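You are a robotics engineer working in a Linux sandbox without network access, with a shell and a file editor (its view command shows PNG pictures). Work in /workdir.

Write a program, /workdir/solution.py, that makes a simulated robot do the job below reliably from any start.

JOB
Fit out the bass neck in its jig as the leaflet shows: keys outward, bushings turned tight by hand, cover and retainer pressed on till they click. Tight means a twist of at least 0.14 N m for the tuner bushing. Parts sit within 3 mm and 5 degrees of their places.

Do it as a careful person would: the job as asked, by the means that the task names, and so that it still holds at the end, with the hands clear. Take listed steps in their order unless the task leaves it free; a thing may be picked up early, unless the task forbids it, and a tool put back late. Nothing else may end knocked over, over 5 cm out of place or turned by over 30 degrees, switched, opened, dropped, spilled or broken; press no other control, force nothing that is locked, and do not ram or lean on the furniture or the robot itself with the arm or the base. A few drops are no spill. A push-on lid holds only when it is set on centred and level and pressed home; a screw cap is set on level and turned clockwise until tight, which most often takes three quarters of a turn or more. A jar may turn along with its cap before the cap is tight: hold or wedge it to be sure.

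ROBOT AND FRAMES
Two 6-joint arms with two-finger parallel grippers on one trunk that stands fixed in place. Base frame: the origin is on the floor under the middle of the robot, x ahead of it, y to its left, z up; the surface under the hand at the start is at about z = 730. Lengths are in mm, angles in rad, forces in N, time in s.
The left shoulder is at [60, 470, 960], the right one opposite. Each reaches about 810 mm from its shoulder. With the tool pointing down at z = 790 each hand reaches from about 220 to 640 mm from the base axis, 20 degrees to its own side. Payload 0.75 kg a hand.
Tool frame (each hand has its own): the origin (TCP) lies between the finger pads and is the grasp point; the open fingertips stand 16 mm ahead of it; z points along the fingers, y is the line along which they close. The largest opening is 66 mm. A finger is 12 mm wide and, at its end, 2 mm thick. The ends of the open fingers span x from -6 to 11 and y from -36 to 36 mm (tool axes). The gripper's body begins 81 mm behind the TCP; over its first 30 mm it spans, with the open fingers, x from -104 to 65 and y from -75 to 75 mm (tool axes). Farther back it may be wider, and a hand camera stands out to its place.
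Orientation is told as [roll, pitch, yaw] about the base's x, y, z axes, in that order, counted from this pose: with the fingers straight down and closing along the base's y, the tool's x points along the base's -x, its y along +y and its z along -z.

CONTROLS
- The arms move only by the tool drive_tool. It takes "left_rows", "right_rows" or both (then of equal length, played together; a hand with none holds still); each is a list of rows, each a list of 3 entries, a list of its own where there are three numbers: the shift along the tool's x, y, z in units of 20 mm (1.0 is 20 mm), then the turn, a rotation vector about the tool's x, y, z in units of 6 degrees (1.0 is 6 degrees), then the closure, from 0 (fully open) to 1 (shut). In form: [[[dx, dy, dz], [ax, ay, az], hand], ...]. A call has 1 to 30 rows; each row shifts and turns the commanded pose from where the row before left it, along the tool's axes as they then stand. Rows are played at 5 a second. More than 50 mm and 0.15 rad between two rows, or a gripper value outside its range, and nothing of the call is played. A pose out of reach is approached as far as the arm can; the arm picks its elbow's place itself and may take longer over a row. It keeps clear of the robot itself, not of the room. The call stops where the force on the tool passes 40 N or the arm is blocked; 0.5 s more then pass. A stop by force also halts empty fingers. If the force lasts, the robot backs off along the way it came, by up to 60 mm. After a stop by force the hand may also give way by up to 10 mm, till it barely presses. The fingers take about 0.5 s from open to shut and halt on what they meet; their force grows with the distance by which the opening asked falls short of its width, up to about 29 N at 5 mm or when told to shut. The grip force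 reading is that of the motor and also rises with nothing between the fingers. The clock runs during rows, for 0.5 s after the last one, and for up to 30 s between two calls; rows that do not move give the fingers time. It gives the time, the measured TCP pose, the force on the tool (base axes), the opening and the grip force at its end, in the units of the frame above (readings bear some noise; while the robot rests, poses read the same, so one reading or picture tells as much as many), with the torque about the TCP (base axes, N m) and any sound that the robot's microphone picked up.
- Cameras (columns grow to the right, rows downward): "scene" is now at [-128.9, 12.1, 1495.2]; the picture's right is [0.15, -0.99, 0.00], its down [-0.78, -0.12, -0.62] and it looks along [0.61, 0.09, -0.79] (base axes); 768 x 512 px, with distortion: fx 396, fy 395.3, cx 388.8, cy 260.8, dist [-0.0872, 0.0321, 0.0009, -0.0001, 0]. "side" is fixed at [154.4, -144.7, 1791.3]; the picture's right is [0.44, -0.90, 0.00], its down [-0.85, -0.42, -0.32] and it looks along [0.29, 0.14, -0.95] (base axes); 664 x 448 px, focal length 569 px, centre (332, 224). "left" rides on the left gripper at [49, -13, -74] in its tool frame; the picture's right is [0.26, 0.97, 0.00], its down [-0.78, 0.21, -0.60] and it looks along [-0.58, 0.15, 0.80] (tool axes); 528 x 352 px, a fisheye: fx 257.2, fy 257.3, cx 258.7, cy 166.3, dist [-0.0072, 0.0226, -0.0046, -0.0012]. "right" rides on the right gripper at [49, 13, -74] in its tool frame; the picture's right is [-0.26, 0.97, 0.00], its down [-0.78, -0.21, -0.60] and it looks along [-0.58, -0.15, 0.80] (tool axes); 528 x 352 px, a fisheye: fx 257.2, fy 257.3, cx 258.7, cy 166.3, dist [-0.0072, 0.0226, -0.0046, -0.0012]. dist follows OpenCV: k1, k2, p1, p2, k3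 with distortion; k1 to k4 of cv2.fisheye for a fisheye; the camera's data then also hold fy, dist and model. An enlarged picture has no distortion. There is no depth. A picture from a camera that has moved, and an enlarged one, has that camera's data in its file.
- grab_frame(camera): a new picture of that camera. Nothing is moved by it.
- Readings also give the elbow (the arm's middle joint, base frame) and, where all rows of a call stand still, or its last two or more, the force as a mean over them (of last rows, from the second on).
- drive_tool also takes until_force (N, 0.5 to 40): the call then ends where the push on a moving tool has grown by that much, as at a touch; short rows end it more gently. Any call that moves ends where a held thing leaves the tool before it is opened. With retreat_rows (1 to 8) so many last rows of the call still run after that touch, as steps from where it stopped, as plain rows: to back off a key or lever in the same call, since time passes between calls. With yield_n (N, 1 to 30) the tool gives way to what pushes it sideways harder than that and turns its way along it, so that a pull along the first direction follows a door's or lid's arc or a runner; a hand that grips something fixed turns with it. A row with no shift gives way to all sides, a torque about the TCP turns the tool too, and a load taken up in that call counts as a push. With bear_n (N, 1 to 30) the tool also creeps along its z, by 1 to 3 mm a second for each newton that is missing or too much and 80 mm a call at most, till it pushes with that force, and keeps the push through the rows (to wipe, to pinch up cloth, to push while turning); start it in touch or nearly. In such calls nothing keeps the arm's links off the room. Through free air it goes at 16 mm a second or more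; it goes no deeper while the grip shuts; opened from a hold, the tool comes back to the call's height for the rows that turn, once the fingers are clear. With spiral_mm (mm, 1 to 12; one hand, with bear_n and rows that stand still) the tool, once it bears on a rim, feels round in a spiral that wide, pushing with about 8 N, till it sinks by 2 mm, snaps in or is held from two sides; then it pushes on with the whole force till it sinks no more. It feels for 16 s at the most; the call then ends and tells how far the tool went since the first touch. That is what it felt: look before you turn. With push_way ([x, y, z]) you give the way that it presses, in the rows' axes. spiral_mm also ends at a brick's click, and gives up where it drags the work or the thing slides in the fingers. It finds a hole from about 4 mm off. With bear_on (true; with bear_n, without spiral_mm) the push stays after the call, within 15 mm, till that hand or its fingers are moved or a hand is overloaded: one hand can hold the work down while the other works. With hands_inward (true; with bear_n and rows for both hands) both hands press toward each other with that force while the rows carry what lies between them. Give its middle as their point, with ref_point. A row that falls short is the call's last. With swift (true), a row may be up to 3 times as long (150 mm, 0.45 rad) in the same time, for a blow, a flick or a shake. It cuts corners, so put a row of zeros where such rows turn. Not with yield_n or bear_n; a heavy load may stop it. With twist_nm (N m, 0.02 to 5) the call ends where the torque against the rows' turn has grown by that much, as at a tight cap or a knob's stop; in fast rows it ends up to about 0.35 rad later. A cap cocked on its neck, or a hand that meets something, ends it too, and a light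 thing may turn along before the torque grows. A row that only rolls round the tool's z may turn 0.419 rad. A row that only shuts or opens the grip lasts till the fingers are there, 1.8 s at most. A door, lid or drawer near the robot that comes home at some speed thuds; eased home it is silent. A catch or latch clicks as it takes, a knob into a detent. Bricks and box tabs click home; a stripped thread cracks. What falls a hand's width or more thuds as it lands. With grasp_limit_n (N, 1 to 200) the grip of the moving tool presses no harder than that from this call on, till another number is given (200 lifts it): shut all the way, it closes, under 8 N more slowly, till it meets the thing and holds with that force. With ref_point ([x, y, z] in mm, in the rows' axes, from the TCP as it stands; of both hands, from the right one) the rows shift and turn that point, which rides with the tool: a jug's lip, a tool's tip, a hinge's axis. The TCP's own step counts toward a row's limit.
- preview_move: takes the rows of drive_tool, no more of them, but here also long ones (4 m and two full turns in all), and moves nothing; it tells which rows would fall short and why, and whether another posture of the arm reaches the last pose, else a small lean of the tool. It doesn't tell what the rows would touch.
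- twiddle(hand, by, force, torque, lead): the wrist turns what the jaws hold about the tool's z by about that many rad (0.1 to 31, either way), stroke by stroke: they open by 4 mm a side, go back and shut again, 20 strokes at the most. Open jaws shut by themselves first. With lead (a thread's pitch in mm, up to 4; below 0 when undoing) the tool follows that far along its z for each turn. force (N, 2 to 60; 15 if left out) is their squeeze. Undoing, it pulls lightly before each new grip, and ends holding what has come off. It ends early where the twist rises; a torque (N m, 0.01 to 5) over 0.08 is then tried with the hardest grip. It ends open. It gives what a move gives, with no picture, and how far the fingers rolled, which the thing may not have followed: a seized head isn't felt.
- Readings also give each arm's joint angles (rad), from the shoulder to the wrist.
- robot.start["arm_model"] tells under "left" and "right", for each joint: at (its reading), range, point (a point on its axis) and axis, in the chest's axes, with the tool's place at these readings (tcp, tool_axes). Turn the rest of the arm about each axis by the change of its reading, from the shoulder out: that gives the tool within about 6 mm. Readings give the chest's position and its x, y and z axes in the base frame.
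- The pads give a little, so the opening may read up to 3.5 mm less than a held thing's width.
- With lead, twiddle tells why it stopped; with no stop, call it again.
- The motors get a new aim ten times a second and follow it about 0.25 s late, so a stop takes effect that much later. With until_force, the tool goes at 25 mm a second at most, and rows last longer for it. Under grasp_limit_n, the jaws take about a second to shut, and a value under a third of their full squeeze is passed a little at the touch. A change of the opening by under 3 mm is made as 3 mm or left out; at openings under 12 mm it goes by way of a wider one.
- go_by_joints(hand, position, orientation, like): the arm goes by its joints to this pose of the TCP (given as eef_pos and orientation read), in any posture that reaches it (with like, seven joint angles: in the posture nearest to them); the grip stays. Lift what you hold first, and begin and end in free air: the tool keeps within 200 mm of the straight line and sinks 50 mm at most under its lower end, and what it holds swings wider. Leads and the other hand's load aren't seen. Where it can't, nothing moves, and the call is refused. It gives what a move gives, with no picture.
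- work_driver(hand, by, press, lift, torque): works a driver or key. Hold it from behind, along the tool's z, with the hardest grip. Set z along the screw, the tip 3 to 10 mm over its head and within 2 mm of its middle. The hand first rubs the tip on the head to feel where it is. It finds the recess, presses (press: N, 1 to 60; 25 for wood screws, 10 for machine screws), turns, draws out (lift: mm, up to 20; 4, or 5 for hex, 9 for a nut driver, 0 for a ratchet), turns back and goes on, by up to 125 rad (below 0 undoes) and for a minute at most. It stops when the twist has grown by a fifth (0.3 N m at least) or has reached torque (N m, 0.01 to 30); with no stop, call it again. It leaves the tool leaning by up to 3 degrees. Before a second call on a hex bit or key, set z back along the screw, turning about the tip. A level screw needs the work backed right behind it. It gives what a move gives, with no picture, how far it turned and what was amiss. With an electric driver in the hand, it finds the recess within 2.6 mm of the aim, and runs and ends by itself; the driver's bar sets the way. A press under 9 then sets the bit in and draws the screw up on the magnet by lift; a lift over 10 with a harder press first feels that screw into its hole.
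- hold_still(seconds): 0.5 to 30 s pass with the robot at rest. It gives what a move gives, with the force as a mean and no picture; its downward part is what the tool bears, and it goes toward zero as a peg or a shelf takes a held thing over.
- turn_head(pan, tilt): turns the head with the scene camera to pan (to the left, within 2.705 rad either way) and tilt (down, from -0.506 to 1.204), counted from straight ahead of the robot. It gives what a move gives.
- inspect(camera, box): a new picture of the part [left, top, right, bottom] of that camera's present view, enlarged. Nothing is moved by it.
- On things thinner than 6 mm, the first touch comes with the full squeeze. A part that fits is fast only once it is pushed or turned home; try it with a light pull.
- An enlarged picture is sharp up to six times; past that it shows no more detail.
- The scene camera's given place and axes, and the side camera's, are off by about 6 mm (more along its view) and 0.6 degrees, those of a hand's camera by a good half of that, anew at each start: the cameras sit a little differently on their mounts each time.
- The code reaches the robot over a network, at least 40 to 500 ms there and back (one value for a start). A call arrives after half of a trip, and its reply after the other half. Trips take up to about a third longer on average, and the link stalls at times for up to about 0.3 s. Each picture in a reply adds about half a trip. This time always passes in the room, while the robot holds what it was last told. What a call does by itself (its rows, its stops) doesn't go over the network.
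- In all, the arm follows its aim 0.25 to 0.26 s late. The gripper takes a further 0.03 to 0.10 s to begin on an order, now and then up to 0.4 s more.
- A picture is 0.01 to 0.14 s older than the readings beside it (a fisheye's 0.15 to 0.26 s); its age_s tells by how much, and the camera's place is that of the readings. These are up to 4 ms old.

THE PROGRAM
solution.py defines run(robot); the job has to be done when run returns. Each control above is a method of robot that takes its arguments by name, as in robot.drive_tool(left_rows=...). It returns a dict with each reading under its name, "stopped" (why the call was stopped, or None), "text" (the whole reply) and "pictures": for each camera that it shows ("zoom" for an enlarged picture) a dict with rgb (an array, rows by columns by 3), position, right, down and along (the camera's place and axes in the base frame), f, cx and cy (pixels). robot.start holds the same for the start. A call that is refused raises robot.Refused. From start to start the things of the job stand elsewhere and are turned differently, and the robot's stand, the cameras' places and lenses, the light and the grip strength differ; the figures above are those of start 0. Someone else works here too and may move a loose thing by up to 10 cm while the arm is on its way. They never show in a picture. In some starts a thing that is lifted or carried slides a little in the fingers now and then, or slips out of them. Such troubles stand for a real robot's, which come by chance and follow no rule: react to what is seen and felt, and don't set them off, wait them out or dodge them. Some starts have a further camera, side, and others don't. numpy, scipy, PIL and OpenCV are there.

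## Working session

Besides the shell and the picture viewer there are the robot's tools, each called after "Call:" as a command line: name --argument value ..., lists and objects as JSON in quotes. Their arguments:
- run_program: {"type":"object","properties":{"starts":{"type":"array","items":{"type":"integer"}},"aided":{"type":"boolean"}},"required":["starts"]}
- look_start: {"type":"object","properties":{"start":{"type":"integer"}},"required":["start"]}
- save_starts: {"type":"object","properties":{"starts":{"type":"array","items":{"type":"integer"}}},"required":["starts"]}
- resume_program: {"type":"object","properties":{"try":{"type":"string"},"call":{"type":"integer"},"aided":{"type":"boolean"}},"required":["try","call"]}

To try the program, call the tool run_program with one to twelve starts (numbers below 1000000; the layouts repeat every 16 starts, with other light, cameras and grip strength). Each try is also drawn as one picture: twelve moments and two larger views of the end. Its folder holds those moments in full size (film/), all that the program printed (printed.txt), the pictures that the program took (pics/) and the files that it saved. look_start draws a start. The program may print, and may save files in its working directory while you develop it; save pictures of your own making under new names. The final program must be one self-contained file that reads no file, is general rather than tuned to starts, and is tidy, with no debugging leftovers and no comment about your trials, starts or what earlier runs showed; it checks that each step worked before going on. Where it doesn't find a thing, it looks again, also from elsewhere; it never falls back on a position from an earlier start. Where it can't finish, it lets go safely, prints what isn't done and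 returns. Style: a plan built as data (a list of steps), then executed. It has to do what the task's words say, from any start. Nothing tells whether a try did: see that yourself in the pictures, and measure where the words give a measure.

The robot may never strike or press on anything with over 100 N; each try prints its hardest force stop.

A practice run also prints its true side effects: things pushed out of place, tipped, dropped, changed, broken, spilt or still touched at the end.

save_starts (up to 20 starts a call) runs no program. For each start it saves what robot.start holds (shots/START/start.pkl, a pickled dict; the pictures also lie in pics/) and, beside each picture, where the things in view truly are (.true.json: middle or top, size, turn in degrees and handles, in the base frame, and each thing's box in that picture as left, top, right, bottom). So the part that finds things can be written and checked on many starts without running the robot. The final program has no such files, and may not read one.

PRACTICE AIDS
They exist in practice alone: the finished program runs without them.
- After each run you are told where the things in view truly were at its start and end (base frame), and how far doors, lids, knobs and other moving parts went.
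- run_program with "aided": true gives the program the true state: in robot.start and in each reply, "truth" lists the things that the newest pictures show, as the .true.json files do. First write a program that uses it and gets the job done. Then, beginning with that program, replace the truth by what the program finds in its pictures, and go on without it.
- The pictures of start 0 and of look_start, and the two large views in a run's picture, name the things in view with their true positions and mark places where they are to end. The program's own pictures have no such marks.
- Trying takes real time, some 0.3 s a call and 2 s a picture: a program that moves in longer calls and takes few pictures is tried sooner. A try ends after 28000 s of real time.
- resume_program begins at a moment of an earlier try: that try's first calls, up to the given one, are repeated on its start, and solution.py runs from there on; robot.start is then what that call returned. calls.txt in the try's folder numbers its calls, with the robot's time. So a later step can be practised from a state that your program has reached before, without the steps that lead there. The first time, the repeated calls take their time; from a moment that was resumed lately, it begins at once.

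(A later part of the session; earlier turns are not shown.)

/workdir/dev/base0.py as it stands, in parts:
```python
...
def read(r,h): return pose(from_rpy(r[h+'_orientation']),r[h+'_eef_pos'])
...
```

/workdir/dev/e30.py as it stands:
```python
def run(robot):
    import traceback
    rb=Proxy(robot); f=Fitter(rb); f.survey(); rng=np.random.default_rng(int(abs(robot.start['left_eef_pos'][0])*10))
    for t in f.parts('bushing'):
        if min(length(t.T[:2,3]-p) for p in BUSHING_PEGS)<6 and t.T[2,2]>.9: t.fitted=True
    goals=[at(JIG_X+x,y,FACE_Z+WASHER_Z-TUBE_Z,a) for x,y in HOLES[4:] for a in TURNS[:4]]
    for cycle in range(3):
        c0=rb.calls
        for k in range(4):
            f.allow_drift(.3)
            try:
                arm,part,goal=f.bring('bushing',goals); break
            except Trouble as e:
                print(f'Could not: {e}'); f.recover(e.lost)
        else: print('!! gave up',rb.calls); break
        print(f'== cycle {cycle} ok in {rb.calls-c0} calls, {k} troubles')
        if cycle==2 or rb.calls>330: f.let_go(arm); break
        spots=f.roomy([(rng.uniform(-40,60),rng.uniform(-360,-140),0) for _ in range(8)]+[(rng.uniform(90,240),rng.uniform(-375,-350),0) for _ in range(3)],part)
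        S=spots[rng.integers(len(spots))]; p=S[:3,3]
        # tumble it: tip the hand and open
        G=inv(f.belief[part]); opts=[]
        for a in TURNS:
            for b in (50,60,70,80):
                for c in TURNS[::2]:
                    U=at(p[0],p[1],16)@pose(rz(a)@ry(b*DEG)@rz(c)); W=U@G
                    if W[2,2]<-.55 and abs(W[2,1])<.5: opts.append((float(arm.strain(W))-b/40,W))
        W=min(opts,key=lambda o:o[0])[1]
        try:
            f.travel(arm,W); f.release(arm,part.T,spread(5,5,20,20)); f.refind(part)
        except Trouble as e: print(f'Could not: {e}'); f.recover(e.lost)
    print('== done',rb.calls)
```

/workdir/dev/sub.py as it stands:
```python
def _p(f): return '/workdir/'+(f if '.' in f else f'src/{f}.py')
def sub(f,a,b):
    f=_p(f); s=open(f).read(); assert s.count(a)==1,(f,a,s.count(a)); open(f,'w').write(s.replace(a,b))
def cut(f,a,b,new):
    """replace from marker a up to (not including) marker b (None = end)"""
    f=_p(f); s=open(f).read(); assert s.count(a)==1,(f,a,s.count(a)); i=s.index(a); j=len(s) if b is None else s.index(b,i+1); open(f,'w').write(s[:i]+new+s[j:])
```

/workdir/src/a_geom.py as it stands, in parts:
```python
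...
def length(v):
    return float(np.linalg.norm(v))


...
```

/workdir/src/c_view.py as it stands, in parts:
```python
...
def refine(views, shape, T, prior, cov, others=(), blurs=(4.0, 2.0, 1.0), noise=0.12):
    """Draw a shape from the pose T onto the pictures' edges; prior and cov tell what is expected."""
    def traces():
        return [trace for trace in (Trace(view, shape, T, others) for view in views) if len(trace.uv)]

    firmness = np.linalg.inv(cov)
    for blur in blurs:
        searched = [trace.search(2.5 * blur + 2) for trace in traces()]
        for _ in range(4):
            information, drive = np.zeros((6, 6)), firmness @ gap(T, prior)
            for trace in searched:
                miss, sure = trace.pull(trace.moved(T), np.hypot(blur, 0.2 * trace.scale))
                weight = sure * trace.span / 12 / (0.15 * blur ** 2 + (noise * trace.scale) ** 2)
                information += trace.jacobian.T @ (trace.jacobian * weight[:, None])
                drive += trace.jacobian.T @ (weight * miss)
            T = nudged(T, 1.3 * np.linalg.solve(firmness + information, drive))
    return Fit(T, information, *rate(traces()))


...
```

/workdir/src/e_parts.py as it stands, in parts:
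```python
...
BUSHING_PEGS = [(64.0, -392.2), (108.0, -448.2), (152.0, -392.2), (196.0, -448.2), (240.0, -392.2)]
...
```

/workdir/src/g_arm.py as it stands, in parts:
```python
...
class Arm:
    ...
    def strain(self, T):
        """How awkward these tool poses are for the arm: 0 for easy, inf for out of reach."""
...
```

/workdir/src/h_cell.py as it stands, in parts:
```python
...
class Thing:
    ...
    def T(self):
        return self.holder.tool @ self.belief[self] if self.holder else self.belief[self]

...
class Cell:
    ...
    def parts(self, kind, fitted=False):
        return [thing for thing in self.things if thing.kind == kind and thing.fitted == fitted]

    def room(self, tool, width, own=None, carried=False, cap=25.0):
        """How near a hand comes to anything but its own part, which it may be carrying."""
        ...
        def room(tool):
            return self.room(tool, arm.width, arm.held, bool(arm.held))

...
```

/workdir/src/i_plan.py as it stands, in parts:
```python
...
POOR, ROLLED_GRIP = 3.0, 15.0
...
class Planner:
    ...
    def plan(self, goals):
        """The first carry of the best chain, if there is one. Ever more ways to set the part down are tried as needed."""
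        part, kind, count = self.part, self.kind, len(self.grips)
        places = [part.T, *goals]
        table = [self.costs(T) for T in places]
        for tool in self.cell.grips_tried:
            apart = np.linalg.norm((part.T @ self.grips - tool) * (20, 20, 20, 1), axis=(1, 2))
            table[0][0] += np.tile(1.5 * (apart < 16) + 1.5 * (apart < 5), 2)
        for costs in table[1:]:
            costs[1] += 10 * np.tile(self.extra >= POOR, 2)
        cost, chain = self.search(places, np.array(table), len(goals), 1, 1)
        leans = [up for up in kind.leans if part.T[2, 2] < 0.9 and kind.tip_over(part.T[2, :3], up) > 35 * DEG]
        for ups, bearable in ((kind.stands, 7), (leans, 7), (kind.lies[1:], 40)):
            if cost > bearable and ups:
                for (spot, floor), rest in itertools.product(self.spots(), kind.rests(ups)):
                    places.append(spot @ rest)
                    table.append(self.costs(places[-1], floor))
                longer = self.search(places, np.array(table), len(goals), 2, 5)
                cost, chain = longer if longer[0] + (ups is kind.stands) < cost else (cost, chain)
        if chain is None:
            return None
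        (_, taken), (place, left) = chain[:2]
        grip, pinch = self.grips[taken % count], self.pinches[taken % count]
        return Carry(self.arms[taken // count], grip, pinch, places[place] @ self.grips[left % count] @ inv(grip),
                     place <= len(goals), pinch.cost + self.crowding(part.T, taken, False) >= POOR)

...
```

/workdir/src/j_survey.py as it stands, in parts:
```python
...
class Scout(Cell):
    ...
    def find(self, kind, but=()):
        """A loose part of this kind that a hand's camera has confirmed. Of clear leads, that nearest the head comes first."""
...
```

Call:
run_program --starts '[455,456,471,472,487,488]'

```text
start 455: the program crashed; ended at 126 s after 74 calls; force stops 0; side effects: tuner bushing is still touched; picture: runs/062_start455/film.png
truly, at the start (base frame, mm): bass neck middle [394.0, 45.0, 753.0], turned -90.0 degrees; bass tuner middle [634.0, 376.0, 766.0], turned 178.0 degrees; tuner washer middle [466.0, 275.0, 749.0], turned -90.0 degrees; bass tuner middle [640.0, 278.0, 766.0], turned -90.0 degrees; tuner washer middle [466.0, 219.0, 749.0], turned -90.0 degrees; bass tuner middle [640.0, 216.0, 766.0], turned -90.0 degrees; tuner washer middle [466.0, 163.0, 749.0], turned -90.0 degrees; bass tuner middle [740.0, 192.0, 766.0], turned -58.0 degrees; tuner washer middle [466.0, 107.0, 749.0], turned -90.0 degrees; bass tuner middle [640.0, 92.0, 766.0], turned -90.0 degrees; tuner washer middle [466.0, 51.0, 749.0], turned -90.0 degrees; bone nut middle [595.0, -348.0, 744.0], turned -36.0 degrees; tuner bushing middle [438.0, -354.0, 748.0], turned -123.0 degrees; tuner bushing middle [472.0, -453.0, 738.0], turned 162.0 degrees; tuner bushing middle [552.0, -366.0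, 748.0], turned -104.0 degrees; tuner bushing middle [579.0, -496.0, 738.0], turned -15.0 degrees
truly, at the end (base frame, mm): bass neck middle [394.0, 45.0, 753.0], turned -90.0 degrees; bass tuner middle [634.0, 376.0, 766.0], turned 178.0 degrees; tuner washer middle [466.0, 275.0, 749.0], turned -90.0 degrees; bass tuner middle [640.0, 278.0, 766.0], turned -90.0 degrees; tuner washer middle [466.0, 219.0, 749.0], turned -90.0 degrees; bass tuner middle [640.0, 216.0, 766.0], turned -90.0 degrees; tuner washer middle [466.0, 163.0, 749.0], turned -90.0 degrees; bass tuner middle [740.0, 192.0, 766.0], turned -58.0 degrees; tuner washer middle [466.0, 107.0, 749.0], turned -90.0 degrees; bass tuner middle [640.0, 92.0, 766.0], turned -90.0 degrees; tuner washer middle [466.0, 51.0, 749.0], turned -90.0 degrees; bone nut middle [595.0, -348.0, 744.0], turned -36.0 degrees; tuner bushing middle [438.0, -354.0, 748.0], turned -123.0 degrees; tuner bushing middle [472.0, -453.0, 738.0], turned 162.0 degrees; tuner bushing middle [552.0, -366.0, 771.0], turned -104.0 degrees; tuner bushing middle [579.0, -496.0, 738.0], turned -15.0 degrees
== cycle 0 ok in 12 calls, 0 troubles
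Traceback (most recent call last):
  File "solution.py", line 2754, in run
    S=spots[rng.integers(len(spots))]; p=S[:3,3]
            ~~~~~~~~~~~~^^^^^^^^^^^^
  File "numpy/random/_generator.pyx", line 677, in numpy.random._generator.Generator.integers
  File "numpy/random/_bounded_integers.pyx", line 1334, in numpy.random._bounded_integers._rand_int64
ValueError: high <= 0

start 456: the program crashed; ended at 117 s after 73 calls; force stops 0; side effects: tuner bushing is still touched; picture: runs/062_start456/film.png
truly, at the start (base frame, mm): bass neck middle [344.0, 195.0, 753.0], turned -90.0 degrees; bass tuner middle [642.0, 551.0, 764.0], turned -123.0 degrees; tuner washer middle [416.0, 425.0, 749.0], turned -90.0 degrees; bass tuner middle [590.0, 428.0, 766.0], turned -90.0 degrees; tuner washer middle [416.0, 369.0, 749.0], turned -90.0 degrees; bass tuner middle [647.0, 375.0, 766.0], turned 88.0 degrees; tuner washer middle [416.0, 313.0, 749.0], turned -90.0 degrees; bass tuner middle [590.0, 304.0, 766.0], turned -90.0 degrees; tuner washer middle [416.0, 257.0, 749.0], turned -90.0 degrees; bass tuner middle [677.0, 234.0, 766.0], turned -79.0 degrees; tuner washer middle [416.0, 201.0, 749.0], turned -90.0 degrees; bone nut middle [354.0, -303.0, 734.0], turned 92.0 degrees; tuner bushing middle [404.0, -165.0, 748.0], turned -136.0 degrees; tuner bushing middle [418.0, -329.0, 738.0], turned 15.0 degrees; tuner bushing middle [478.0, -189.0, 748.0], turned 52.0 degrees; tuner bushing middle [514.0, -265.0, 748.0], turned 176.0 degrees
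truly, at the end (base frame, mm): bass neck middle [344.0, 195.0, 753.0], turned -90.0 degrees; bass tuner middle [642.0, 551.0, 764.0], turned -123.0 degrees; tuner washer middle [416.0, 425.0, 749.0], turned -90.0 degrees; bass tuner middle [590.0, 428.0, 766.0], turned -90.0 degrees; tuner washer middle [416.0, 369.0, 749.0], turned -90.0 degrees; bass tuner middle [647.0, 375.0, 766.0], turned 88.0 degrees; tuner washer middle [416.0, 313.0, 749.0], turned -90.0 degrees; bass tuner middle [590.0, 304.0, 766.0], turned -90.0 degrees; tuner washer middle [416.0, 257.0, 749.0], turned -90.0 degrees; bass tuner middle [677.0, 234.0, 766.0], turned -79.0 degrees; tuner washer middle [416.0, 201.0, 749.0], turned -90.0 degrees; bone nut middle [354.0, -303.0, 734.0], turned 92.0 degrees; tuner bushing middle [404.0, -165.0, 748.0], turned -136.0 degrees; tuner bushing middle [418.0, -329.0, 738.0], turned 15.0 degrees; tuner bushing middle [477.0, -190.0, 771.0], turned 51.0 degrees; tuner bushing middle [514.0, -265.0, 748.0], turned 176.0 degrees
== cycle 0 ok in 11 calls, 0 troubles
Traceback (most recent call last):
  File "solution.py", line 2754, in run
    S=spots[rng.integers(len(spots))]; p=S[:3,3]
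            ~~~~~~~~~~~~^^^^^^^^^^^^
  File "numpy/random/_generator.pyx", line 677, in numpy.random._generator.Generator.integers
  File "numpy/random/_bounded_integers.pyx", line 1334, in numpy.random._bounded_integers._rand_int64
ValueError: high <= 0

start 471: the program ran to its end; ended at 331 s after 144 calls; force stops 0; side effects: none; picture: runs/062_start471/film.png
truly, at the start (base frame, mm): bass neck middle [394.0, 45.0, 753.0], turned -90.0 degrees; bass tuner middle [634.0, 376.0, 766.0], turned 178.0 degrees; tuner washer middle [466.0, 275.0, 749.0], turned -90.0 degrees; bass tuner middle [640.0, 278.0, 766.0], turned -90.0 degrees; tuner washer middle [466.0, 219.0, 749.0], turned -90.0 degrees; bass tuner middle [640.0, 216.0, 766.0], turned -90.0 degrees; tuner washer middle [466.0, 163.0, 749.0], turned -90.0 degrees; bass tuner middle [740.0, 192.0, 766.0], turned -58.0 degrees; tuner washer middle [466.0, 107.0, 749.0], turned -90.0 degrees; bass tuner middle [640.0, 92.0, 766.0], turned -90.0 degrees; tuner washer middle [466.0, 51.0, 749.0], turned -90.0 degrees; bone nut middle [595.0, -348.0, 744.0], turned -36.0 degrees; tuner bushing middle [438.0, -354.0, 748.0], turned -123.0 degrees; tuner bushing middle [472.0, -453.0, 738.0], turned 162.0 degrees; tuner bushing middle [552.0, -366.0, 748.0], turned -104.0 degrees; tuner bushing middle [579.0, -496.0, 738.0], turned -15.0 degrees
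truly, at the end (base frame, mm): bass neck middle [394.0, 45.0, 753.0], turned -90.0 degrees; bass tuner middle [634.0, 376.0, 766.0], turned 178.0 degrees; tuner washer middle [466.0, 275.0, 749.0], turned -90.0 degrees; bass tuner middle [640.0, 278.0, 766.0], turned -90.0 degrees; tuner washer middle [466.0, 219.0, 749.0], turned -90.0 degrees; bass tuner middle [640.0, 216.0, 766.0], turned -90.0 degrees; tuner washer middle [466.0, 163.0, 749.0], turned -90.0 degrees; bass tuner middle [740.0, 192.0, 766.0], turned -58.0 degrees; tuner washer middle [466.0, 107.0, 749.0], turned -90.0 degrees; bass tuner middle [640.0, 92.0, 766.0], turned -90.0 degrees; tuner washer middle [466.0, 51.0, 749.0], turned -90.0 degrees; bone nut middle [595.0, -348.0, 744.0], turned -36.0 degrees; tuner bushing middle [438.0, -354.0, 748.0], turned -123.0 degrees; tuner bushing middle [472.0, -453.0, 738.0], turned 162.0 degrees; tuner bushing middle [460.0, -93.0, 748.0], turned -150.0 degrees; tuner bushing middle [579.0, -496.0, 738.0], turned -15.0 degrees
== cycle 0 ok in 11 calls, 0 troubles
== cycle 1 ok in 27 calls, 0 troubles
== cycle 2 ok in 26 calls, 0 troubles
== done 144

start 472: the program crashed; ended at 166 s after 89 calls; force stops 1, the hardest at 40 N; side effects: tuner bushing is still touched; picture: runs/062_start472/film.png
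truly, at the start (base frame, mm): bass neck middle [344.0, 195.0, 753.0], turned -90.0 degrees; bass tuner middle [642.0, 551.0, 764.0], turned -123.0 degrees; tuner washer middle [416.0, 425.0, 749.0], turned -90.0 degrees; bass tuner middle [590.0, 428.0, 766.0], turned -90.0 degrees; tuner washer middle [416.0, 369.0, 749.0], turned -90.0 degrees; bass tuner middle [647.0, 375.0, 766.0], turned 88.0 degrees; tuner washer middle [416.0, 313.0, 749.0], turned -90.0 degrees; bass tuner middle [590.0, 304.0, 766.0], turned -90.0 degrees; tuner washer middle [416.0, 257.0, 749.0], turned -90.0 degrees; bass tuner middle [677.0, 234.0, 766.0], turned -79.0 degrees; tuner washer middle [416.0, 201.0, 749.0], turned -90.0 degrees; bone nut middle [354.0, -303.0, 734.0], turned 92.0 degrees; tuner bushing middle [404.0, -165.0, 748.0], turned -136.0 degrees; tuner bushing middle [418.0, -329.0, 738.0], turned 15.0 degrees; tuner bushing middle [478.0, -189.0, 748.0], turned 52.0 degrees; tuner bushing middle [514.0, -265.0, 748.0], turned 176.0 degrees
truly, at the end (base frame, mm): bass neck middle [344.0, 196.0, 753.0], turned -90.0 degrees; bass tuner middle [642.0, 551.0, 764.0], turned -123.0 degrees; tuner washer middle [416.0, 425.0, 749.0], turned -90.0 degrees; bass tuner middle [590.0, 428.0, 766.0], turned -90.0 degrees; tuner washer middle [416.0, 369.0, 749.0], turned -90.0 degrees; bass tuner middle [647.0, 375.0, 766.0], turned 88.0 degrees; tuner washer middle [416.0, 313.0, 749.0], turned -90.0 degrees; bass tuner middle [590.0, 304.0, 766.0], turned -90.0 degrees; tuner washer middle [416.0, 257.0, 749.0], turned -90.0 degrees; bass tuner middle [677.0, 234.0, 766.0], turned -79.0 degrees; tuner washer middle [416.0, 201.0, 749.0], turned -90.0 degrees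; bone nut middle [354.0, -303.0, 734.0], turned 92.0 degrees; tuner bushing middle [404.0, -165.0, 748.0], turned -136.0 degrees; tuner bushing middle [418.0, -329.0, 738.0], turned 15.0 degrees; tuner bushing middle [478.0, -188.0, 769.0], turned 51.0 degrees; tuner bushing middle [514.0, -265.0, 748.0], turned 176.0 degrees
== cycle 0 ok in 10 calls, 0 troubles
Could not: stopped in row 22 (right hand): the force on the tool passed its limit at 40 N (the readings are from after the stop); the commanded pose is now the measured one
!!   at call 73
== cycle 1 ok in 9 calls, 0 troubles
Traceback (most recent call last):
  File "solution.py", line 2754, in run
    S=spots[rng.integers(len(spots))]; p=S[:3,3]
            ~~~~~~~~~~~~^^^^^^^^^^^^
  File "numpy/random/_generator.pyx", line 677, in numpy.random._generator.Generator.integers
  File "numpy/random/_bounded_integers.pyx", line 1334, in numpy.random._bounded_integers._rand_int64
ValueError: high <= 0

start 487: the program ran to its end; ended at 236 s after 124 calls; force stops 0; side effects: none; picture: runs/062_start487/film.png
truly, at the start (base frame, mm): bass neck middle [394.0, 45.0, 753.0], turned -90.0 degrees; bass tuner middle [634.0, 376.0, 766.0], turned 178.0 degrees; tuner washer middle [466.0, 275.0, 749.0], turned -90.0 degrees; bass tuner middle [640.0, 278.0, 766.0], turned -90.0 degrees; tuner washer middle [466.0, 219.0, 749.0], turned -90.0 degrees; bass tuner middle [640.0, 216.0, 766.0], turned -90.0 degrees; tuner washer middle [466.0, 163.0, 749.0], turned -90.0 degrees; bass tuner middle [740.0, 192.0, 766.0], turned -58.0 degrees; tuner washer middle [466.0, 107.0, 749.0], turned -90.0 degrees; bass tuner middle [640.0, 92.0, 766.0], turned -90.0 degrees; tuner washer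 middle [466.0, 51.0, 749.0], turned -90.0 degrees; bone nut middle [595.0, -348.0, 744.0], turned -36.0 degrees; tuner bushing middle [438.0, -354.0, 748.0], turned -123.0 degrees; tuner bushing middle [472.0, -453.0, 738.0], turned 162.0 degrees; tuner bushing middle [552.0, -366.0, 748.0], turned -104.0 degrees; tuner bushing middle [579.0, -496.0, 738.0], turned -15.0 degrees
truly, at the end (base frame, mm): bass neck middle [394.0, 45.0, 753.0], turned -90.0 degrees; bass tuner middle [634.0, 376.0, 766.0], turned 178.0 degrees; tuner washer middle [466.0, 275.0, 749.0], turned -90.0 degrees; bass tuner middle [640.0, 278.0, 766.0], turned -90.0 degrees; tuner washer middle [466.0, 219.0, 749.0], turned -90.0 degrees; bass tuner middle [640.0, 216.0, 766.0], turned -90.0 degrees; tuner washer middle [466.0, 163.0, 749.0], turned -90.0 degrees; bass tuner middle [740.0, 192.0, 766.0], turned -58.0 degrees; tuner washer middle [466.0, 107.0, 749.0], turned -90.0 degrees; bass tuner middle [640.0, 92.0, 766.0], turned -90.0 degrees; tuner washer middle [466.0, 51.0, 749.0], turned -90.0 degrees; bone nut middle [595.0, -348.0, 744.0], turned -36.0 degrees; tuner bushing middle [438.0, -354.0, 748.0], turned -123.0 degrees; tuner bushing middle [472.0, -453.0, 738.0], turned 162.0 degrees; tuner bushing middle [541.0, -55.0, 760.0], turned -30.0 degrees; tuner bushing middle [579.0, -496.0, 738.0], turned -15.0 degrees
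== cycle 0 ok in 12 calls, 0 troubles
== cycle 1 ok in 8 calls, 0 troubles
== cycle 2 ok in 27 calls, 0 troubles
== done 124

start 488: the program crashed; ended at 148 s after 73 calls; force stops 0; side effects: tuner bushing is still touched; picture: runs/062_start488/film.png
truly, at the start (base frame, mm): bass neck middle [344.0, 195.0, 753.0], turned -90.0 degrees; bass tuner middle [642.0, 551.0, 764.0], turned -123.0 degrees; tuner washer middle [416.0, 425.0, 749.0], turned -90.0 degrees; bass tuner middle [590.0, 428.0, 766.0], turned -90.0 degrees; tuner washer middle [416.0, 369.0, 749.0], turned -90.0 degrees; bass tuner middle [647.0, 375.0, 766.0], turned 88.0 degrees; tuner washer middle [416.0, 313.0, 749.0], turned -90.0 degrees; bass tuner middle [590.0, 304.0, 766.0], turned -90.0 degrees; tuner washer middle [416.0, 257.0, 749.0], turned -90.0 degrees; bass tuner middle [677.0, 234.0, 766.0], turned -79.0 degrees; tuner washer middle [416.0, 201.0, 749.0], turned -90.0 degrees; bone nut middle [354.0, -303.0, 734.0], turned 92.0 degrees; tuner bushing middle [404.0, -165.0, 748.0], turned -136.0 degrees; tuner bushing middle [418.0, -329.0, 738.0], turned 15.0 degrees; tuner bushing middle [478.0, -189.0, 748.0], turned 52.0 degrees; tuner bushing middle [514.0, -265.0, 748.0], turned 176.0 degrees
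truly, at the end (base frame, mm): bass neck middle [344.0, 195.0, 753.0], turned -90.0 degrees; bass tuner middle [642.0, 551.0, 764.0], turned -123.0 degrees; tuner washer middle [416.0, 425.0, 749.0], turned -90.0 degrees; bass tuner middle [590.0, 428.0, 766.0], turned -90.0 degrees; tuner washer middle [416.0, 369.0, 749.0], turned -90.0 degrees; bass tuner middle [647.0, 375.0, 766.0], turned 88.0 degrees; tuner washer middle [416.0, 313.0, 749.0], turned -90.0 degrees; bass tuner middle [590.0, 304.0, 766.0], turned -90.0 degrees; tuner washer middle [416.0, 257.0, 749.0], turned -90.0 degrees; bass tuner middle [677.0, 234.0, 766.0], turned -79.0 degrees; tuner washer middle [416.0, 201.0, 749.0], turned -90.0 degrees; bone nut middle [354.0, -303.0, 734.0], turned 92.0 degrees; tuner bushing middle [404.0, -165.0, 748.0], turned -136.0 degrees; tuner bushing middle [418.0, -329.0, 738.0], turned 15.0 degrees; tuner bushing middle [479.0, -189.0, 769.0], turned 52.0 degrees; tuner bushing middle [514.0, -265.0, 748.0], turned 176.0 degrees
== cycle 0 ok in 11 calls, 0 troubles
Traceback (most recent call last):
  File "solution.py", line 2754, in run
    S=spots[rng.integers(len(spots))]; p=S[:3,3]
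            ~~~~~~~~~~~~^^^^^^^^^^^^
  File "numpy/random/_generator.pyx", line 677, in numpy.random._generator.Generator.integers
  File "numpy/random/_bounded_integers.pyx", line 1334, in numpy.random._bounded_integers._rand_int64
ValueError: high <= 0
```

```bash
cd /workdir; dev/lf 062_start472 55 75 170; dev/lf 062_start471 72 150 170; dev/lf 062_start487 72 150 170
```

```text
[62] t=109.2 survey
tuner 226*@(302,179,0) 212*@(332,39,0) 207*@(245,109,0) 176*@(245,233,0) 50*@(280,360,0)
washer 144*@(72,6,8) 140*@(72,118,8) 135*@(72,62,8) 128*@(72,174,8) 126*@(72,230,8)
bushing 221*@(59,-360,-0) 194*@(197,-380,-0) 182*@(169,-460,-0) 163*@(133,-384,-0) 50*@(68,-522,0) 31@(329,337,0)
nut 154*@(10,-499,-10) 15@(318,400,-10)
cover 116*@(-31,-466,-0)
retainer 64*@(65,-451,0)
[64] examine bushing [133. -384. -0.] -> 'bushing',([133.6,-384.1,0.4]),([0.01,-0.01,1.]),52)] ['bushing:0.73/552'] calls 2
[64] t=113.0 plan bushing right final=True from [134. -384. 0.] to [123. -290. 34.] tilt 16 15 st [453,504] w=18.9 d=2.0 poor=False
[66] look r kit:0.94/526 bushing:0.76/785
[68] look r kit:0.93/530 bushing:0.74/819
[69] push [-0.33 0.18 0.34] F [-3.2 -1.4 0.3] w 39.1 Mz -0.02
[70] grip 0 -> 18.2 23.8
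[72] look r kit:0.91/216 bushing:0.68/631 d[0.29 0.61 0.19 | 0.4 -0.1 0.7]
== cycle 0 ok in 10 calls,0 troubles
Could not: stopped in row 22 (right hand): the force on the tool passed its limit at 40 N (the readings are from after the stop); the commanded pose is now the measured o
!! at call 73
[73] look r kit:0.89/177 bushing:0.75/676
== cycle 0 ok in 11 calls,0 troubles
[75] grip 27 -> 27.0 0.1
[80] examine bushing [102. -377. 0.] -> 'bushing',([100.7,-373.2,9.8]),([-0.01,1. ,0.]),1)] ['bushing:0.56/454'] calls 4
[80] t=169.5 plan bushing right final=False from [101. -373. 10.] to [146. -100. 12.] tilt -35 55 st [438,522] w=21.5 d=3.5 poor=True
[82] look r kit:0.97/141 bushing:0.43/505
[86] look r bushing:0.46/571
[87] push [-0.48 0.56 0.43] F [-3.8 0.9 0.1] w 42.0 Mz 0.03
[88] grip 0 -> 20.7 32.0
[90] look r kit:0.99/209 bushing:0.50/554 d[0.06 -0.09 -1.18 | -0.9 -0.0 -0.2]
[92] look r kit:0.84/284 bushing:0.69/557
[94] grip 30 -> 29.7 0.0
[97] examine bushing [146. -101. 12.] -> 'bushing',([145.4,-100.7,12.1]),([0.01,0. ,1.]),30)] ['bushing:0.73/474'] calls 2
[97] t=216.4 plan bushing right final=True from [145. -101. 12.] to [123. -290. 34.] tilt 26 25 st [547,448] w=18.9 d=2.0 poor=False
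[99] look r kit:0.87/240 bushing:0.72/780
[103] look r kit:0.87/254 bushing:0.70/756
[104] push [0.56 0.04 -0.1] F [-0.7 -2.2 -0.2] w 38.7 Mz -0.06
[105] grip 0 -> 18.0 31.8
[107] look r kit:0.87/151 bushing:0.78/586 d[1.00 0.57 0.53 | 0.4 -0.7 0.1]
== cycle 1 ok in 27 calls,0 troubles
[109] grip 27 -> 27.0 0.0
[114] examine bushing [94. -373. 0.] -> 'bushing',([99.2,-366. ,9.7]),([-0. ,1. ,0.01]),-1)] ['bushing:0.56/441'] calls 4
[114] t=257.4 plan bushing right final=False from [99. -366. 10.] to [66. -140. 0.] tilt 49 -40 st [432,459] w=21.5 d=3.5 poor=True
[116] look r kit:0.76/1534 bushing:0.68/915
[120] look r kit:0.72/1443 bushing:0.67/866
[121] push [0.35 0.06 -0.37] F [-0.3 0.1 -1.2] w 42.0 Mz -0.02
[122] grip 0 -> 20.7 31.9
[124] look r kit:0.75/822 bushing:0.83/786
[126] look r kit:0.97/367 bushing:0.79/781
[128] grip 30 -> 29.7 0.1
[131] examine bushing [66. -140. 0.] -> 'bushing',([65.8,-140.5,-0.]),([-0.,-0.,1.]),31)] ['bushing:0.76/510'] calls 2
[131] t=303.2 plan bushing right final=True from [66. -140. -0.] to [123. -290. 34.] tilt 15 15 st [501,460] w=18.9 d=2.0 poor=False
[133] look r kit:0.92/329 neck:0.86/304 bushing:0.80/782
[136] look r kit:0.97/167 neck:0.77/366 bushing:0.78/837
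[137] push [-1.18 -0.76 -0.78] F [-1.3 -1.4 -1.1] w 38.7 Mz -0.04
[138] grip 0 -> 18.0 32.2
[140] look r kit:0.93/233 neck:0.88/255 bushing:0.76/631 d[0.93 0.73 0.55 | 0.8 -1.0 0.0]
== cycle 2 ok in 26 calls,0 troubles
[143] grip 30 -> 30.0 0.1
== done 144
[72] grip 0 -> 18.1 33.2
[74] look r kit:0.91/199 bushing:0.75/620
== cycle 0 ok in 12 calls,0 troubles
[76] grip 27 -> 27.0 0.0
[79] examine bushing [113. -377. -0.] -> 'bushing',([115.5,-402. ,9.9]),([0.01,1. ,-0.05]),-171)] ['bushing:0.44/165'] calls 2
[79] t=143.7 plan bushing right final=True from [116. -402. 10.] to [123. -290. 34.] tilt 43 -50 st [506,440] w=21.5 d=3.5 poor=True
[81] look r kit:0.73/494 bushing:0.36/813
[83] look r kit:0.87/1030 bushing:0.46/809
[84] push [0.84 0.65 -0.84] F [2.3 0.2 -1.3] w 42.0 Mz -0.02
[85] grip 0 -> 20.7 32.8
[87] look r kit:0.69/431 bushing:0.51/737 d[-0.92 0.67 -1.86 | 10.9 -0.3 -3.3]
== cycle 1 ok in 8 calls,0 troubles
[90] grip 30 -> 29.6 0.0
[93] examine bushing [88. -381. 0.] -> 'bushing',([75.5,-396.5,9.1]),([-0. ,1. ,0.01]),155)] ['bushing:0.60/230'] calls 2
[93] t=176.3 plan bushing right final=False from [76. -396. 9.] to [146. -100. 12.] tilt -34 55 st [525,521] w=21.5 d=3.5 poor=True
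[95] look r kit:0.96/478 bushing:0.38/484 d[-0.45 -0.00 0.23 | -0.2 0.0 -1.8]
[99] look r kit:0.95/368 bushing:0.46/540
[100] push [0.18 0.07 -0.13] F [1.1 1. -1.1] w 41.6 Mz -0.02
[101] grip 0 -> 20.7 33.4
[103] look r kit:0.88/519 bushing:0.41/517
[105] look r kit:0.88/361 bushing:0.68/522
[107] grip 30 -> 29.8 0.1
[110] examine bushing [147. -101. 12.] -> 'bushing',([146. ,-99.7,12.]),([0.01,0. ,1.]),31)] ['bushing:0.75/415'] calls 2
[110] t=211.5 plan bushing right final=True from [146. -100. 12.] to [123. -290. 34.] tilt 26 25 st [548,448] w=18.9 d=2.0 poor=False
[112] look r kit:0.86/295 bushing:0.71/704
[116] look r kit:0.88/354 bushing:0.67/720
[117] push [-1.18 -1.28 -1.59] F [-4.7 -6. -0.6] w 38.8 Mz 0.04
[118] grip 0 -> 18.1 32.8
[120] look r kit:0.86/186 bushing:0.77/548 d[1.18 0.52 0.52 | 0.2 -1.0 0.2]
== cycle 2 ok in 27 calls,0 troubles
[123] grip 30 -> 30.0 0.1
== done 124
```

```bash
cd /workdir; python3 - <<'E'
exec(open('/workdir/dev/sub.py').read())
sub('i_plan',"costs[1] += 10 * np.tile(self.extra >= POOR, 2)","costs[1] += 16 * np.tile(self.extra >= POOR, 2)")
sub('dev/e30.py','''    for t in f.parts('bushing'):
        if min(length(t.T[:2,3]-p) for p in BUSHING_PEGS)<6 and t.T[2,2]>.9: t.fitted=True
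''','''    for _ in range(4):
        t=f.find('bushing',[p for p in f.parts('bushing') if p.sure])
        if t.T[2,2]<.9: break
        t.fitted=True
    for p in f.parts('bushing'):
        if p.sure and p.T[2,2]>.9: p.fitted=True
''')
sub('dev/e30.py','''[(rng.uniform(-40,60),rng.uniform(-360,-140),0) for _ in range(8)]+[(rng.uniform(90,240),rng.uniform(-375,-350),0) for _ in range(3)]''','''[(rng.uniform(-30,240),rng.uniform(-440,-140),0) for _ in range(200)]''')
sub('dev/e30.py',"opts.append((float(arm.strain(W))-b/40,W))","opts.append((float(arm.strain(W))-b/40+rng.uniform(0,.5),W))")
sub('dev/e30.py',"W=min(opts,key=lambda o:o[0])[1]","W=next(W for c,W in sorted(opts,key=lambda o:o[0]) if f.room(W,34,part)>2)")
E
dev/mk dev/e30.py
```

```text
(no output)
```

Call:
run_program --starts '[455,456,471,472,488,504]'

```text
start 455: the program ran to its end; ended at 322 s after 169 calls; force stops 0; side effects: none; picture: runs/063_start455/film.png
truly, at the start (base frame, mm): bass neck middle [394.0, 45.0, 753.0], turned -90.0 degrees; bass tuner middle [634.0, 376.0, 766.0], turned 178.0 degrees; tuner washer middle [466.0, 275.0, 749.0], turned -90.0 degrees; bass tuner middle [640.0, 278.0, 766.0], turned -90.0 degrees; tuner washer middle [466.0, 219.0, 749.0], turned -90.0 degrees; bass tuner middle [640.0, 216.0, 766.0], turned -90.0 degrees; tuner washer middle [466.0, 163.0, 749.0], turned -90.0 degrees; bass tuner middle [740.0, 192.0, 766.0], turned -58.0 degrees; tuner washer middle [466.0, 107.0, 749.0], turned -90.0 degrees; bass tuner middle [640.0, 92.0, 766.0], turned -90.0 degrees; tuner washer middle [466.0, 51.0, 749.0], turned -90.0 degrees; bone nut middle [595.0, -348.0, 744.0], turned -36.0 degrees; tuner bushing middle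 [438.0, -354.0, 748.0], turned -123.0 degrees; tuner bushing middle [472.0, -453.0, 738.0], turned 162.0 degrees; tuner bushing middle [552.0, -366.0, 748.0], turned -104.0 degrees; tuner bushing middle [579.0, -496.0, 738.0], turned -15.0 degrees
truly, at the end (base frame, mm): bass neck middle [394.0, 45.0, 753.0], turned -90.0 degrees; bass tuner middle [634.0, 376.0, 766.0], turned 178.0 degrees; tuner washer middle [466.0, 275.0, 749.0], turned -90.0 degrees; bass tuner middle [640.0, 278.0, 766.0], turned -90.0 degrees; tuner washer middle [466.0, 219.0, 749.0], turned -90.0 degrees; bass tuner middle [640.0, 216.0, 766.0], turned -90.0 degrees; tuner washer middle [466.0, 163.0, 749.0], turned -90.0 degrees; bass tuner middle [740.0, 192.0, 766.0], turned -58.0 degrees; tuner washer middle [466.0, 107.0, 749.0], turned -90.0 degrees; bass tuner middle [640.0, 92.0, 766.0], turned -90.0 degrees; tuner washer middle [466.0, 51.0, 749.0], turned -90.0 degrees; bone nut middle [595.0, -348.0, 744.0], turned -36.0 degrees; tuner bushing middle [438.0, -354.0, 748.0], turned -123.0 degrees; tuner bushing middle [472.0, -453.0, 738.0], turned 162.0 degrees; tuner bushing middle [552.0, -366.0, 748.0], turned -104.0 degrees; tuner bushing middle [462.0, -97.0, 748.0], turned -150.0 degrees
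== cycle 0 ok in 49 calls, 0 troubles
== cycle 1 ok in 8 calls, 0 troubles
== cycle 2 ok in 24 calls, 0 troubles
== done 169

start 456: the program ran to its end; ended at 315 s after 157 calls; force stops 0; side effects: none; picture: runs/063_start456/film.png
truly, at the start (base frame, mm): bass neck middle [344.0, 195.0, 753.0], turned -90.0 degrees; bass tuner middle [642.0, 551.0, 764.0], turned -123.0 degrees; tuner washer middle [416.0, 425.0, 749.0], turned -90.0 degrees; bass tuner middle [590.0, 428.0, 766.0], turned -90.0 degrees; tuner washer middle [416.0, 369.0, 749.0], turned -90.0 degrees; bass tuner middle [647.0, 375.0, 766.0], turned 88.0 degrees; tuner washer middle [416.0, 313.0, 749.0], turned -90.0 degrees; bass tuner middle [590.0, 304.0, 766.0], turned -90.0 degrees; tuner washer middle [416.0, 257.0, 749.0], turned -90.0 degrees; bass tuner middle [677.0, 234.0, 766.0], turned -79.0 degrees; tuner washer middle [416.0, 201.0, 749.0], turned -90.0 degrees; bone nut middle [354.0, -303.0, 734.0], turned 92.0 degrees; tuner bushing middle [404.0, -165.0, 748.0], turned -136.0 degrees; tuner bushing middle [418.0, -329.0, 738.0], turned 15.0 degrees; tuner bushing middle [478.0, -189.0, 748.0], turned 52.0 degrees; tuner bushing middle [514.0, -265.0, 748.0], turned 176.0 degrees
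truly, at the end (base frame, mm): bass neck middle [344.0, 195.0, 753.0], turned -90.0 degrees; bass tuner middle [642.0, 551.0, 764.0], turned -123.0 degrees; tuner washer middle [416.0, 425.0, 749.0], turned -90.0 degrees; bass tuner middle [590.0, 428.0, 766.0], turned -90.0 degrees; tuner washer middle [416.0, 369.0, 749.0], turned -90.0 degrees; bass tuner middle [647.0, 375.0, 766.0], turned 88.0 degrees; tuner washer middle [416.0, 313.0, 749.0], turned -90.0 degrees; bass tuner middle [590.0, 304.0, 766.0], turned -90.0 degrees; tuner washer middle [416.0, 257.0, 749.0], turned -90.0 degrees; bass tuner middle [677.0, 234.0, 766.0], turned -79.0 degrees; tuner washer middle [416.0, 201.0, 749.0], turned -90.0 degrees; bone nut middle [354.0, -303.0, 734.0], turned 92.0 degrees; tuner bushing middle [404.0, -165.0, 748.0], turned -136.0 degrees; tuner bushing middle [570.0, -102.0, 749.0], turned -102.0 degrees; tuner bushing middle [478.0, -189.0, 748.0], turned 52.0 degrees; tuner bushing middle [514.0, -265.0, 748.0], turned 176.0 degrees
== cycle 0 ok in 49 calls, 0 troubles
== cycle 1 ok in 9 calls, 0 troubles
== cycle 2 ok in 10 calls, 0 troubles
== done 157

start 471: the program ran to its end; ended at 403 s after 172 calls; force stops 0; side effects: none; picture: runs/063_start471/film.png
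truly, at the start (base frame, mm): bass neck middle [394.0, 45.0, 753.0], turned -90.0 degrees; bass tuner middle [634.0, 376.0, 766.0], turned 178.0 degrees; tuner washer middle [466.0, 275.0, 749.0], turned -90.0 degrees; bass tuner middle [640.0, 278.0, 766.0], turned -90.0 degrees; tuner washer middle [466.0, 219.0, 749.0], turned -90.0 degrees; bass tuner middle [640.0, 216.0, 766.0], turned -90.0 degrees; tuner washer middle [466.0, 163.0, 749.0], turned -90.0 degrees; bass tuner middle [740.0, 192.0, 766.0], turned -58.0 degrees; tuner washer middle [466.0, 107.0, 749.0], turned -90.0 degrees; bass tuner middle [640.0, 92.0, 766.0], turned -90.0 degrees; tuner washer middle [466.0, 51.0, 749.0], turned -90.0 degrees; bone nut middle [595.0, -348.0, 744.0], turned -36.0 degrees; tuner bushing middle [438.0, -354.0, 748.0], turned -123.0 degrees; tuner bushing middle [472.0, -453.0, 738.0], turned 162.0 degrees; tuner bushing middle [552.0, -366.0, 748.0], turned -104.0 degrees; tuner bushing middle [579.0, -496.0, 738.0], turned -15.0 degrees
truly, at the end (base frame, mm): bass neck middle [394.0, 45.0, 753.0], turned -90.0 degrees; bass tuner middle [634.0, 376.0, 766.0], turned 178.0 degrees; tuner washer middle [466.0, 275.0, 749.0], turned -90.0 degrees; bass tuner middle [640.0, 278.0, 766.0], turned -90.0 degrees; tuner washer middle [466.0, 219.0, 749.0], turned -90.0 degrees; bass tuner middle [640.0, 216.0, 766.0], turned -90.0 degrees; tuner washer middle [466.0, 163.0, 749.0], turned -90.0 degrees; bass tuner middle [740.0, 192.0, 766.0], turned -58.0 degrees; tuner washer middle [466.0, 107.0, 749.0], turned -90.0 degrees; bass tuner middle [640.0, 92.0, 766.0], turned -90.0 degrees; tuner washer middle [466.0, 51.0, 749.0], turned -90.0 degrees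; bone nut middle [595.0, -348.0, 744.0], turned -36.0 degrees; tuner bushing middle [438.0, -354.0, 748.0], turned -123.0 degrees; tuner bushing middle [472.0, -453.0, 738.0], turned 162.0 degrees; tuner bushing middle [552.0, -366.0, 748.0], turned -104.0 degrees; tuner bushing middle [602.0, -104.0, 749.0], turned 74.0 degrees
== cycle 0 ok in 48 calls, 0 troubles
== cycle 1 ok in 25 calls, 0 troubles
== cycle 2 ok in 10 calls, 0 troubles
== done 172

start 472: the program ran to its end; ended at 487 s after 223 calls; force stops 0; side effects: none; picture: runs/063_start472/film.png
truly, at the start (base frame, mm): bass neck middle [344.0, 195.0, 753.0], turned -90.0 degrees; bass tuner middle [642.0, 551.0, 764.0], turned -123.0 degrees; tuner washer middle [416.0, 425.0, 749.0], turned -90.0 degrees; bass tuner middle [590.0, 428.0, 766.0], turned -90.0 degrees; tuner washer middle [416.0, 369.0, 749.0], turned -90.0 degrees; bass tuner middle [647.0, 375.0, 766.0], turned 88.0 degrees; tuner washer middle [416.0, 313.0, 749.0], turned -90.0 degrees; bass tuner middle [590.0, 304.0, 766.0], turned -90.0 degrees; tuner washer middle [416.0, 257.0, 749.0], turned -90.0 degrees; bass tuner middle [677.0, 234.0, 766.0], turned -79.0 degrees; tuner washer middle [416.0, 201.0, 749.0], turned -90.0 degrees; bone nut middle [354.0, -303.0, 734.0], turned 92.0 degrees; tuner bushing middle [404.0, -165.0, 748.0], turned -136.0 degrees; tuner bushing middle [418.0, -329.0, 738.0], turned 15.0 degrees; tuner bushing middle [478.0, -189.0, 748.0], turned 52.0 degrees; tuner bushing middle [514.0, -265.0, 748.0], turned 176.0 degrees
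truly, at the end (base frame, mm): bass neck middle [344.0, 195.0, 753.0], turned -90.0 degrees; bass tuner middle [642.0, 551.0, 764.0], turned -123.0 degrees; tuner washer middle [416.0, 425.0, 749.0], turned -90.0 degrees; bass tuner middle [590.0, 428.0, 766.0], turned -90.0 degrees; tuner washer middle [416.0, 369.0, 749.0], turned -90.0 degrees; bass tuner middle [647.0, 375.0, 766.0], turned 88.0 degrees; tuner washer middle [416.0, 313.0, 749.0], turned -90.0 degrees; bass tuner middle [590.0, 304.0, 766.0], turned -90.0 degrees; tuner washer middle [416.0, 257.0, 749.0], turned -90.0 degrees; bass tuner middle [677.0, 234.0, 766.0], turned -79.0 degrees; tuner washer middle [416.0, 201.0, 749.0], turned -90.0 degrees; bone nut middle [354.0, -303.0, 734.0], turned 92.0 degrees; tuner bushing middle [404.0, -165.0, 748.0], turned -136.0 degrees; tuner bushing middle [557.0, -118.0, 749.0], turned 75.0 degrees; tuner bushing middle [478.0, -252.0, 748.0], turned 69.0 degrees; tuner bushing middle [514.0, -265.0, 748.0], turned 176.0 degrees
== cycle 0 ok in 48 calls, 0 troubles
== cycle 1 ok in 42 calls, 0 troubles
== cycle 2 ok in 8 calls, 0 troubles
== done 223

start 488: the program ran to its end; ended at 509 s after 212 calls; force stops 0; side effects: none; picture: runs/063_start488/film.png
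truly, at the start (base frame, mm): bass neck middle [344.0, 195.0, 753.0], turned -90.0 degrees; bass tuner middle [642.0, 551.0, 764.0], turned -123.0 degrees; tuner washer middle [416.0, 425.0, 749.0], turned -90.0 degrees; bass tuner middle [590.0, 428.0, 766.0], turned -90.0 degrees; tuner washer middle [416.0, 369.0, 749.0], turned -90.0 degrees; bass tuner middle [647.0, 375.0, 766.0], turned 88.0 degrees; tuner washer middle [416.0, 313.0, 749.0], turned -90.0 degrees; bass tuner middle [590.0, 304.0, 766.0], turned -90.0 degrees; tuner washer middle [416.0, 257.0, 749.0], turned -90.0 degrees; bass tuner middle [677.0, 234.0, 766.0], turned -79.0 degrees; tuner washer middle [416.0, 201.0, 749.0], turned -90.0 degrees; bone nut middle [354.0, -303.0, 734.0], turned 92.0 degrees; tuner bushing middle [404.0, -165.0, 748.0], turned -136.0 degrees; tuner bushing middle [418.0, -329.0, 738.0], turned 15.0 degrees; tuner bushing middle [478.0, -189.0, 748.0], turned 52.0 degrees; tuner bushing middle [514.0, -265.0, 748.0], turned 176.0 degrees
truly, at the end (base frame, mm): bass neck middle [344.0, 195.0, 753.0], turned -90.0 degrees; bass tuner middle [642.0, 551.0, 764.0], turned -123.0 degrees; tuner washer middle [416.0, 425.0, 749.0], turned -90.0 degrees; bass tuner middle [590.0, 428.0, 766.0], turned -90.0 degrees; tuner washer middle [416.0, 369.0, 749.0], turned -90.0 degrees; bass tuner middle [647.0, 375.0, 766.0], turned 88.0 degrees; tuner washer middle [416.0, 313.0, 749.0], turned -90.0 degrees; bass tuner middle [590.0, 304.0, 766.0], turned -90.0 degrees; tuner washer middle [416.0, 257.0, 749.0], turned -90.0 degrees; bass tuner middle [677.0, 234.0, 766.0], turned -79.0 degrees; tuner washer middle [416.0, 201.0, 749.0], turned -90.0 degrees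; bone nut middle [354.0, -303.0, 734.0], turned 92.0 degrees; tuner bushing middle [404.0, -165.0, 748.0], turned -136.0 degrees; tuner bushing middle [573.0, -123.0, 749.0], turned 135.0 degrees; tuner bushing middle [478.0, -189.0, 748.0], turned 52.0 degrees; tuner bushing middle [514.0, -265.0, 748.0], turned 176.0 degrees
== cycle 0 ok in 48 calls, 0 troubles
Could not: the fingers do not get round the bushing
!!   at call 151
== cycle 1 ok in 65 calls, 1 troubles
== cycle 2 ok in 9 calls, 0 troubles
== done 212

start 504: the program ran to its end; ended at 351 s after 176 calls; force stops 0; side effects: none; picture: runs/063_start504/film.png
truly, at the start (base frame, mm): bass neck middle [344.0, 195.0, 753.0], turned -90.0 degrees; bass tuner middle [643.0, 551.0, 764.0], turned -123.0 degrees; tuner washer middle [416.0, 425.0, 749.0], turned -90.0 degrees; bass tuner middle [590.0, 428.0, 766.0], turned -90.0 degrees; tuner washer middle [416.0, 369.0, 749.0], turned -90.0 degrees; bass tuner middle [647.0, 375.0, 766.0], turned 88.0 degrees; tuner washer middle [416.0, 313.0, 749.0], turned -90.0 degrees; bass tuner middle [590.0, 304.0, 766.0], turned -90.0 degrees; tuner washer middle [416.0, 257.0, 749.0], turned -90.0 degrees; bass tuner middle [677.0, 234.0, 766.0], turned -80.0 degrees; tuner washer middle [416.0, 201.0, 749.0], turned -90.0 degrees; bone nut middle [354.0, -303.0, 734.0], turned 92.0 degrees; tuner bushing middle [404.0, -165.0, 748.0], turned -136.0 degrees; tuner bushing middle [418.0, -330.0, 738.0], turned 15.0 degrees; tuner bushing middle [478.0, -189.0, 748.0], turned 51.0 degrees; tuner bushing middle [514.0, -265.0, 748.0], turned 175.0 degrees
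truly, at the end (base frame, mm): bass neck middle [344.0, 195.0, 753.0], turned -90.0 degrees; bass tuner middle [643.0, 551.0, 764.0], turned -123.0 degrees; tuner washer middle [416.0, 425.0, 749.0], turned -90.0 degrees; bass tuner middle [590.0, 428.0, 766.0], turned -90.0 degrees; tuner washer middle [416.0, 369.0, 749.0], turned -90.0 degrees; bass tuner middle [647.0, 375.0, 766.0], turned 88.0 degrees; tuner washer middle [416.0, 313.0, 749.0], turned -90.0 degrees; bass tuner middle [590.0, 304.0, 766.0], turned -90.0 degrees; tuner washer middle [416.0, 257.0, 749.0], turned -90.0 degrees; bass tuner middle [677.0, 234.0, 766.0], turned -80.0 degrees; tuner washer middle [416.0, 201.0, 749.0], turned -90.0 degrees; bone nut middle [354.0, -303.0, 734.0], turned 92.0 degrees; tuner bushing middle [404.0, -165.0, 748.0], turned -136.0 degrees; tuner bushing middle [411.0, 54.0, 748.0], turned 60.0 degrees; tuner bushing middle [478.0, -189.0, 748.0], turned 51.0 degrees; tuner bushing middle [514.0, -265.0, 748.0], turned 175.0 degrees
== cycle 0 ok in 50 calls, 0 troubles
== cycle 1 ok in 8 calls, 0 troubles
== cycle 2 ok in 32 calls, 0 troubles
== done 176
```

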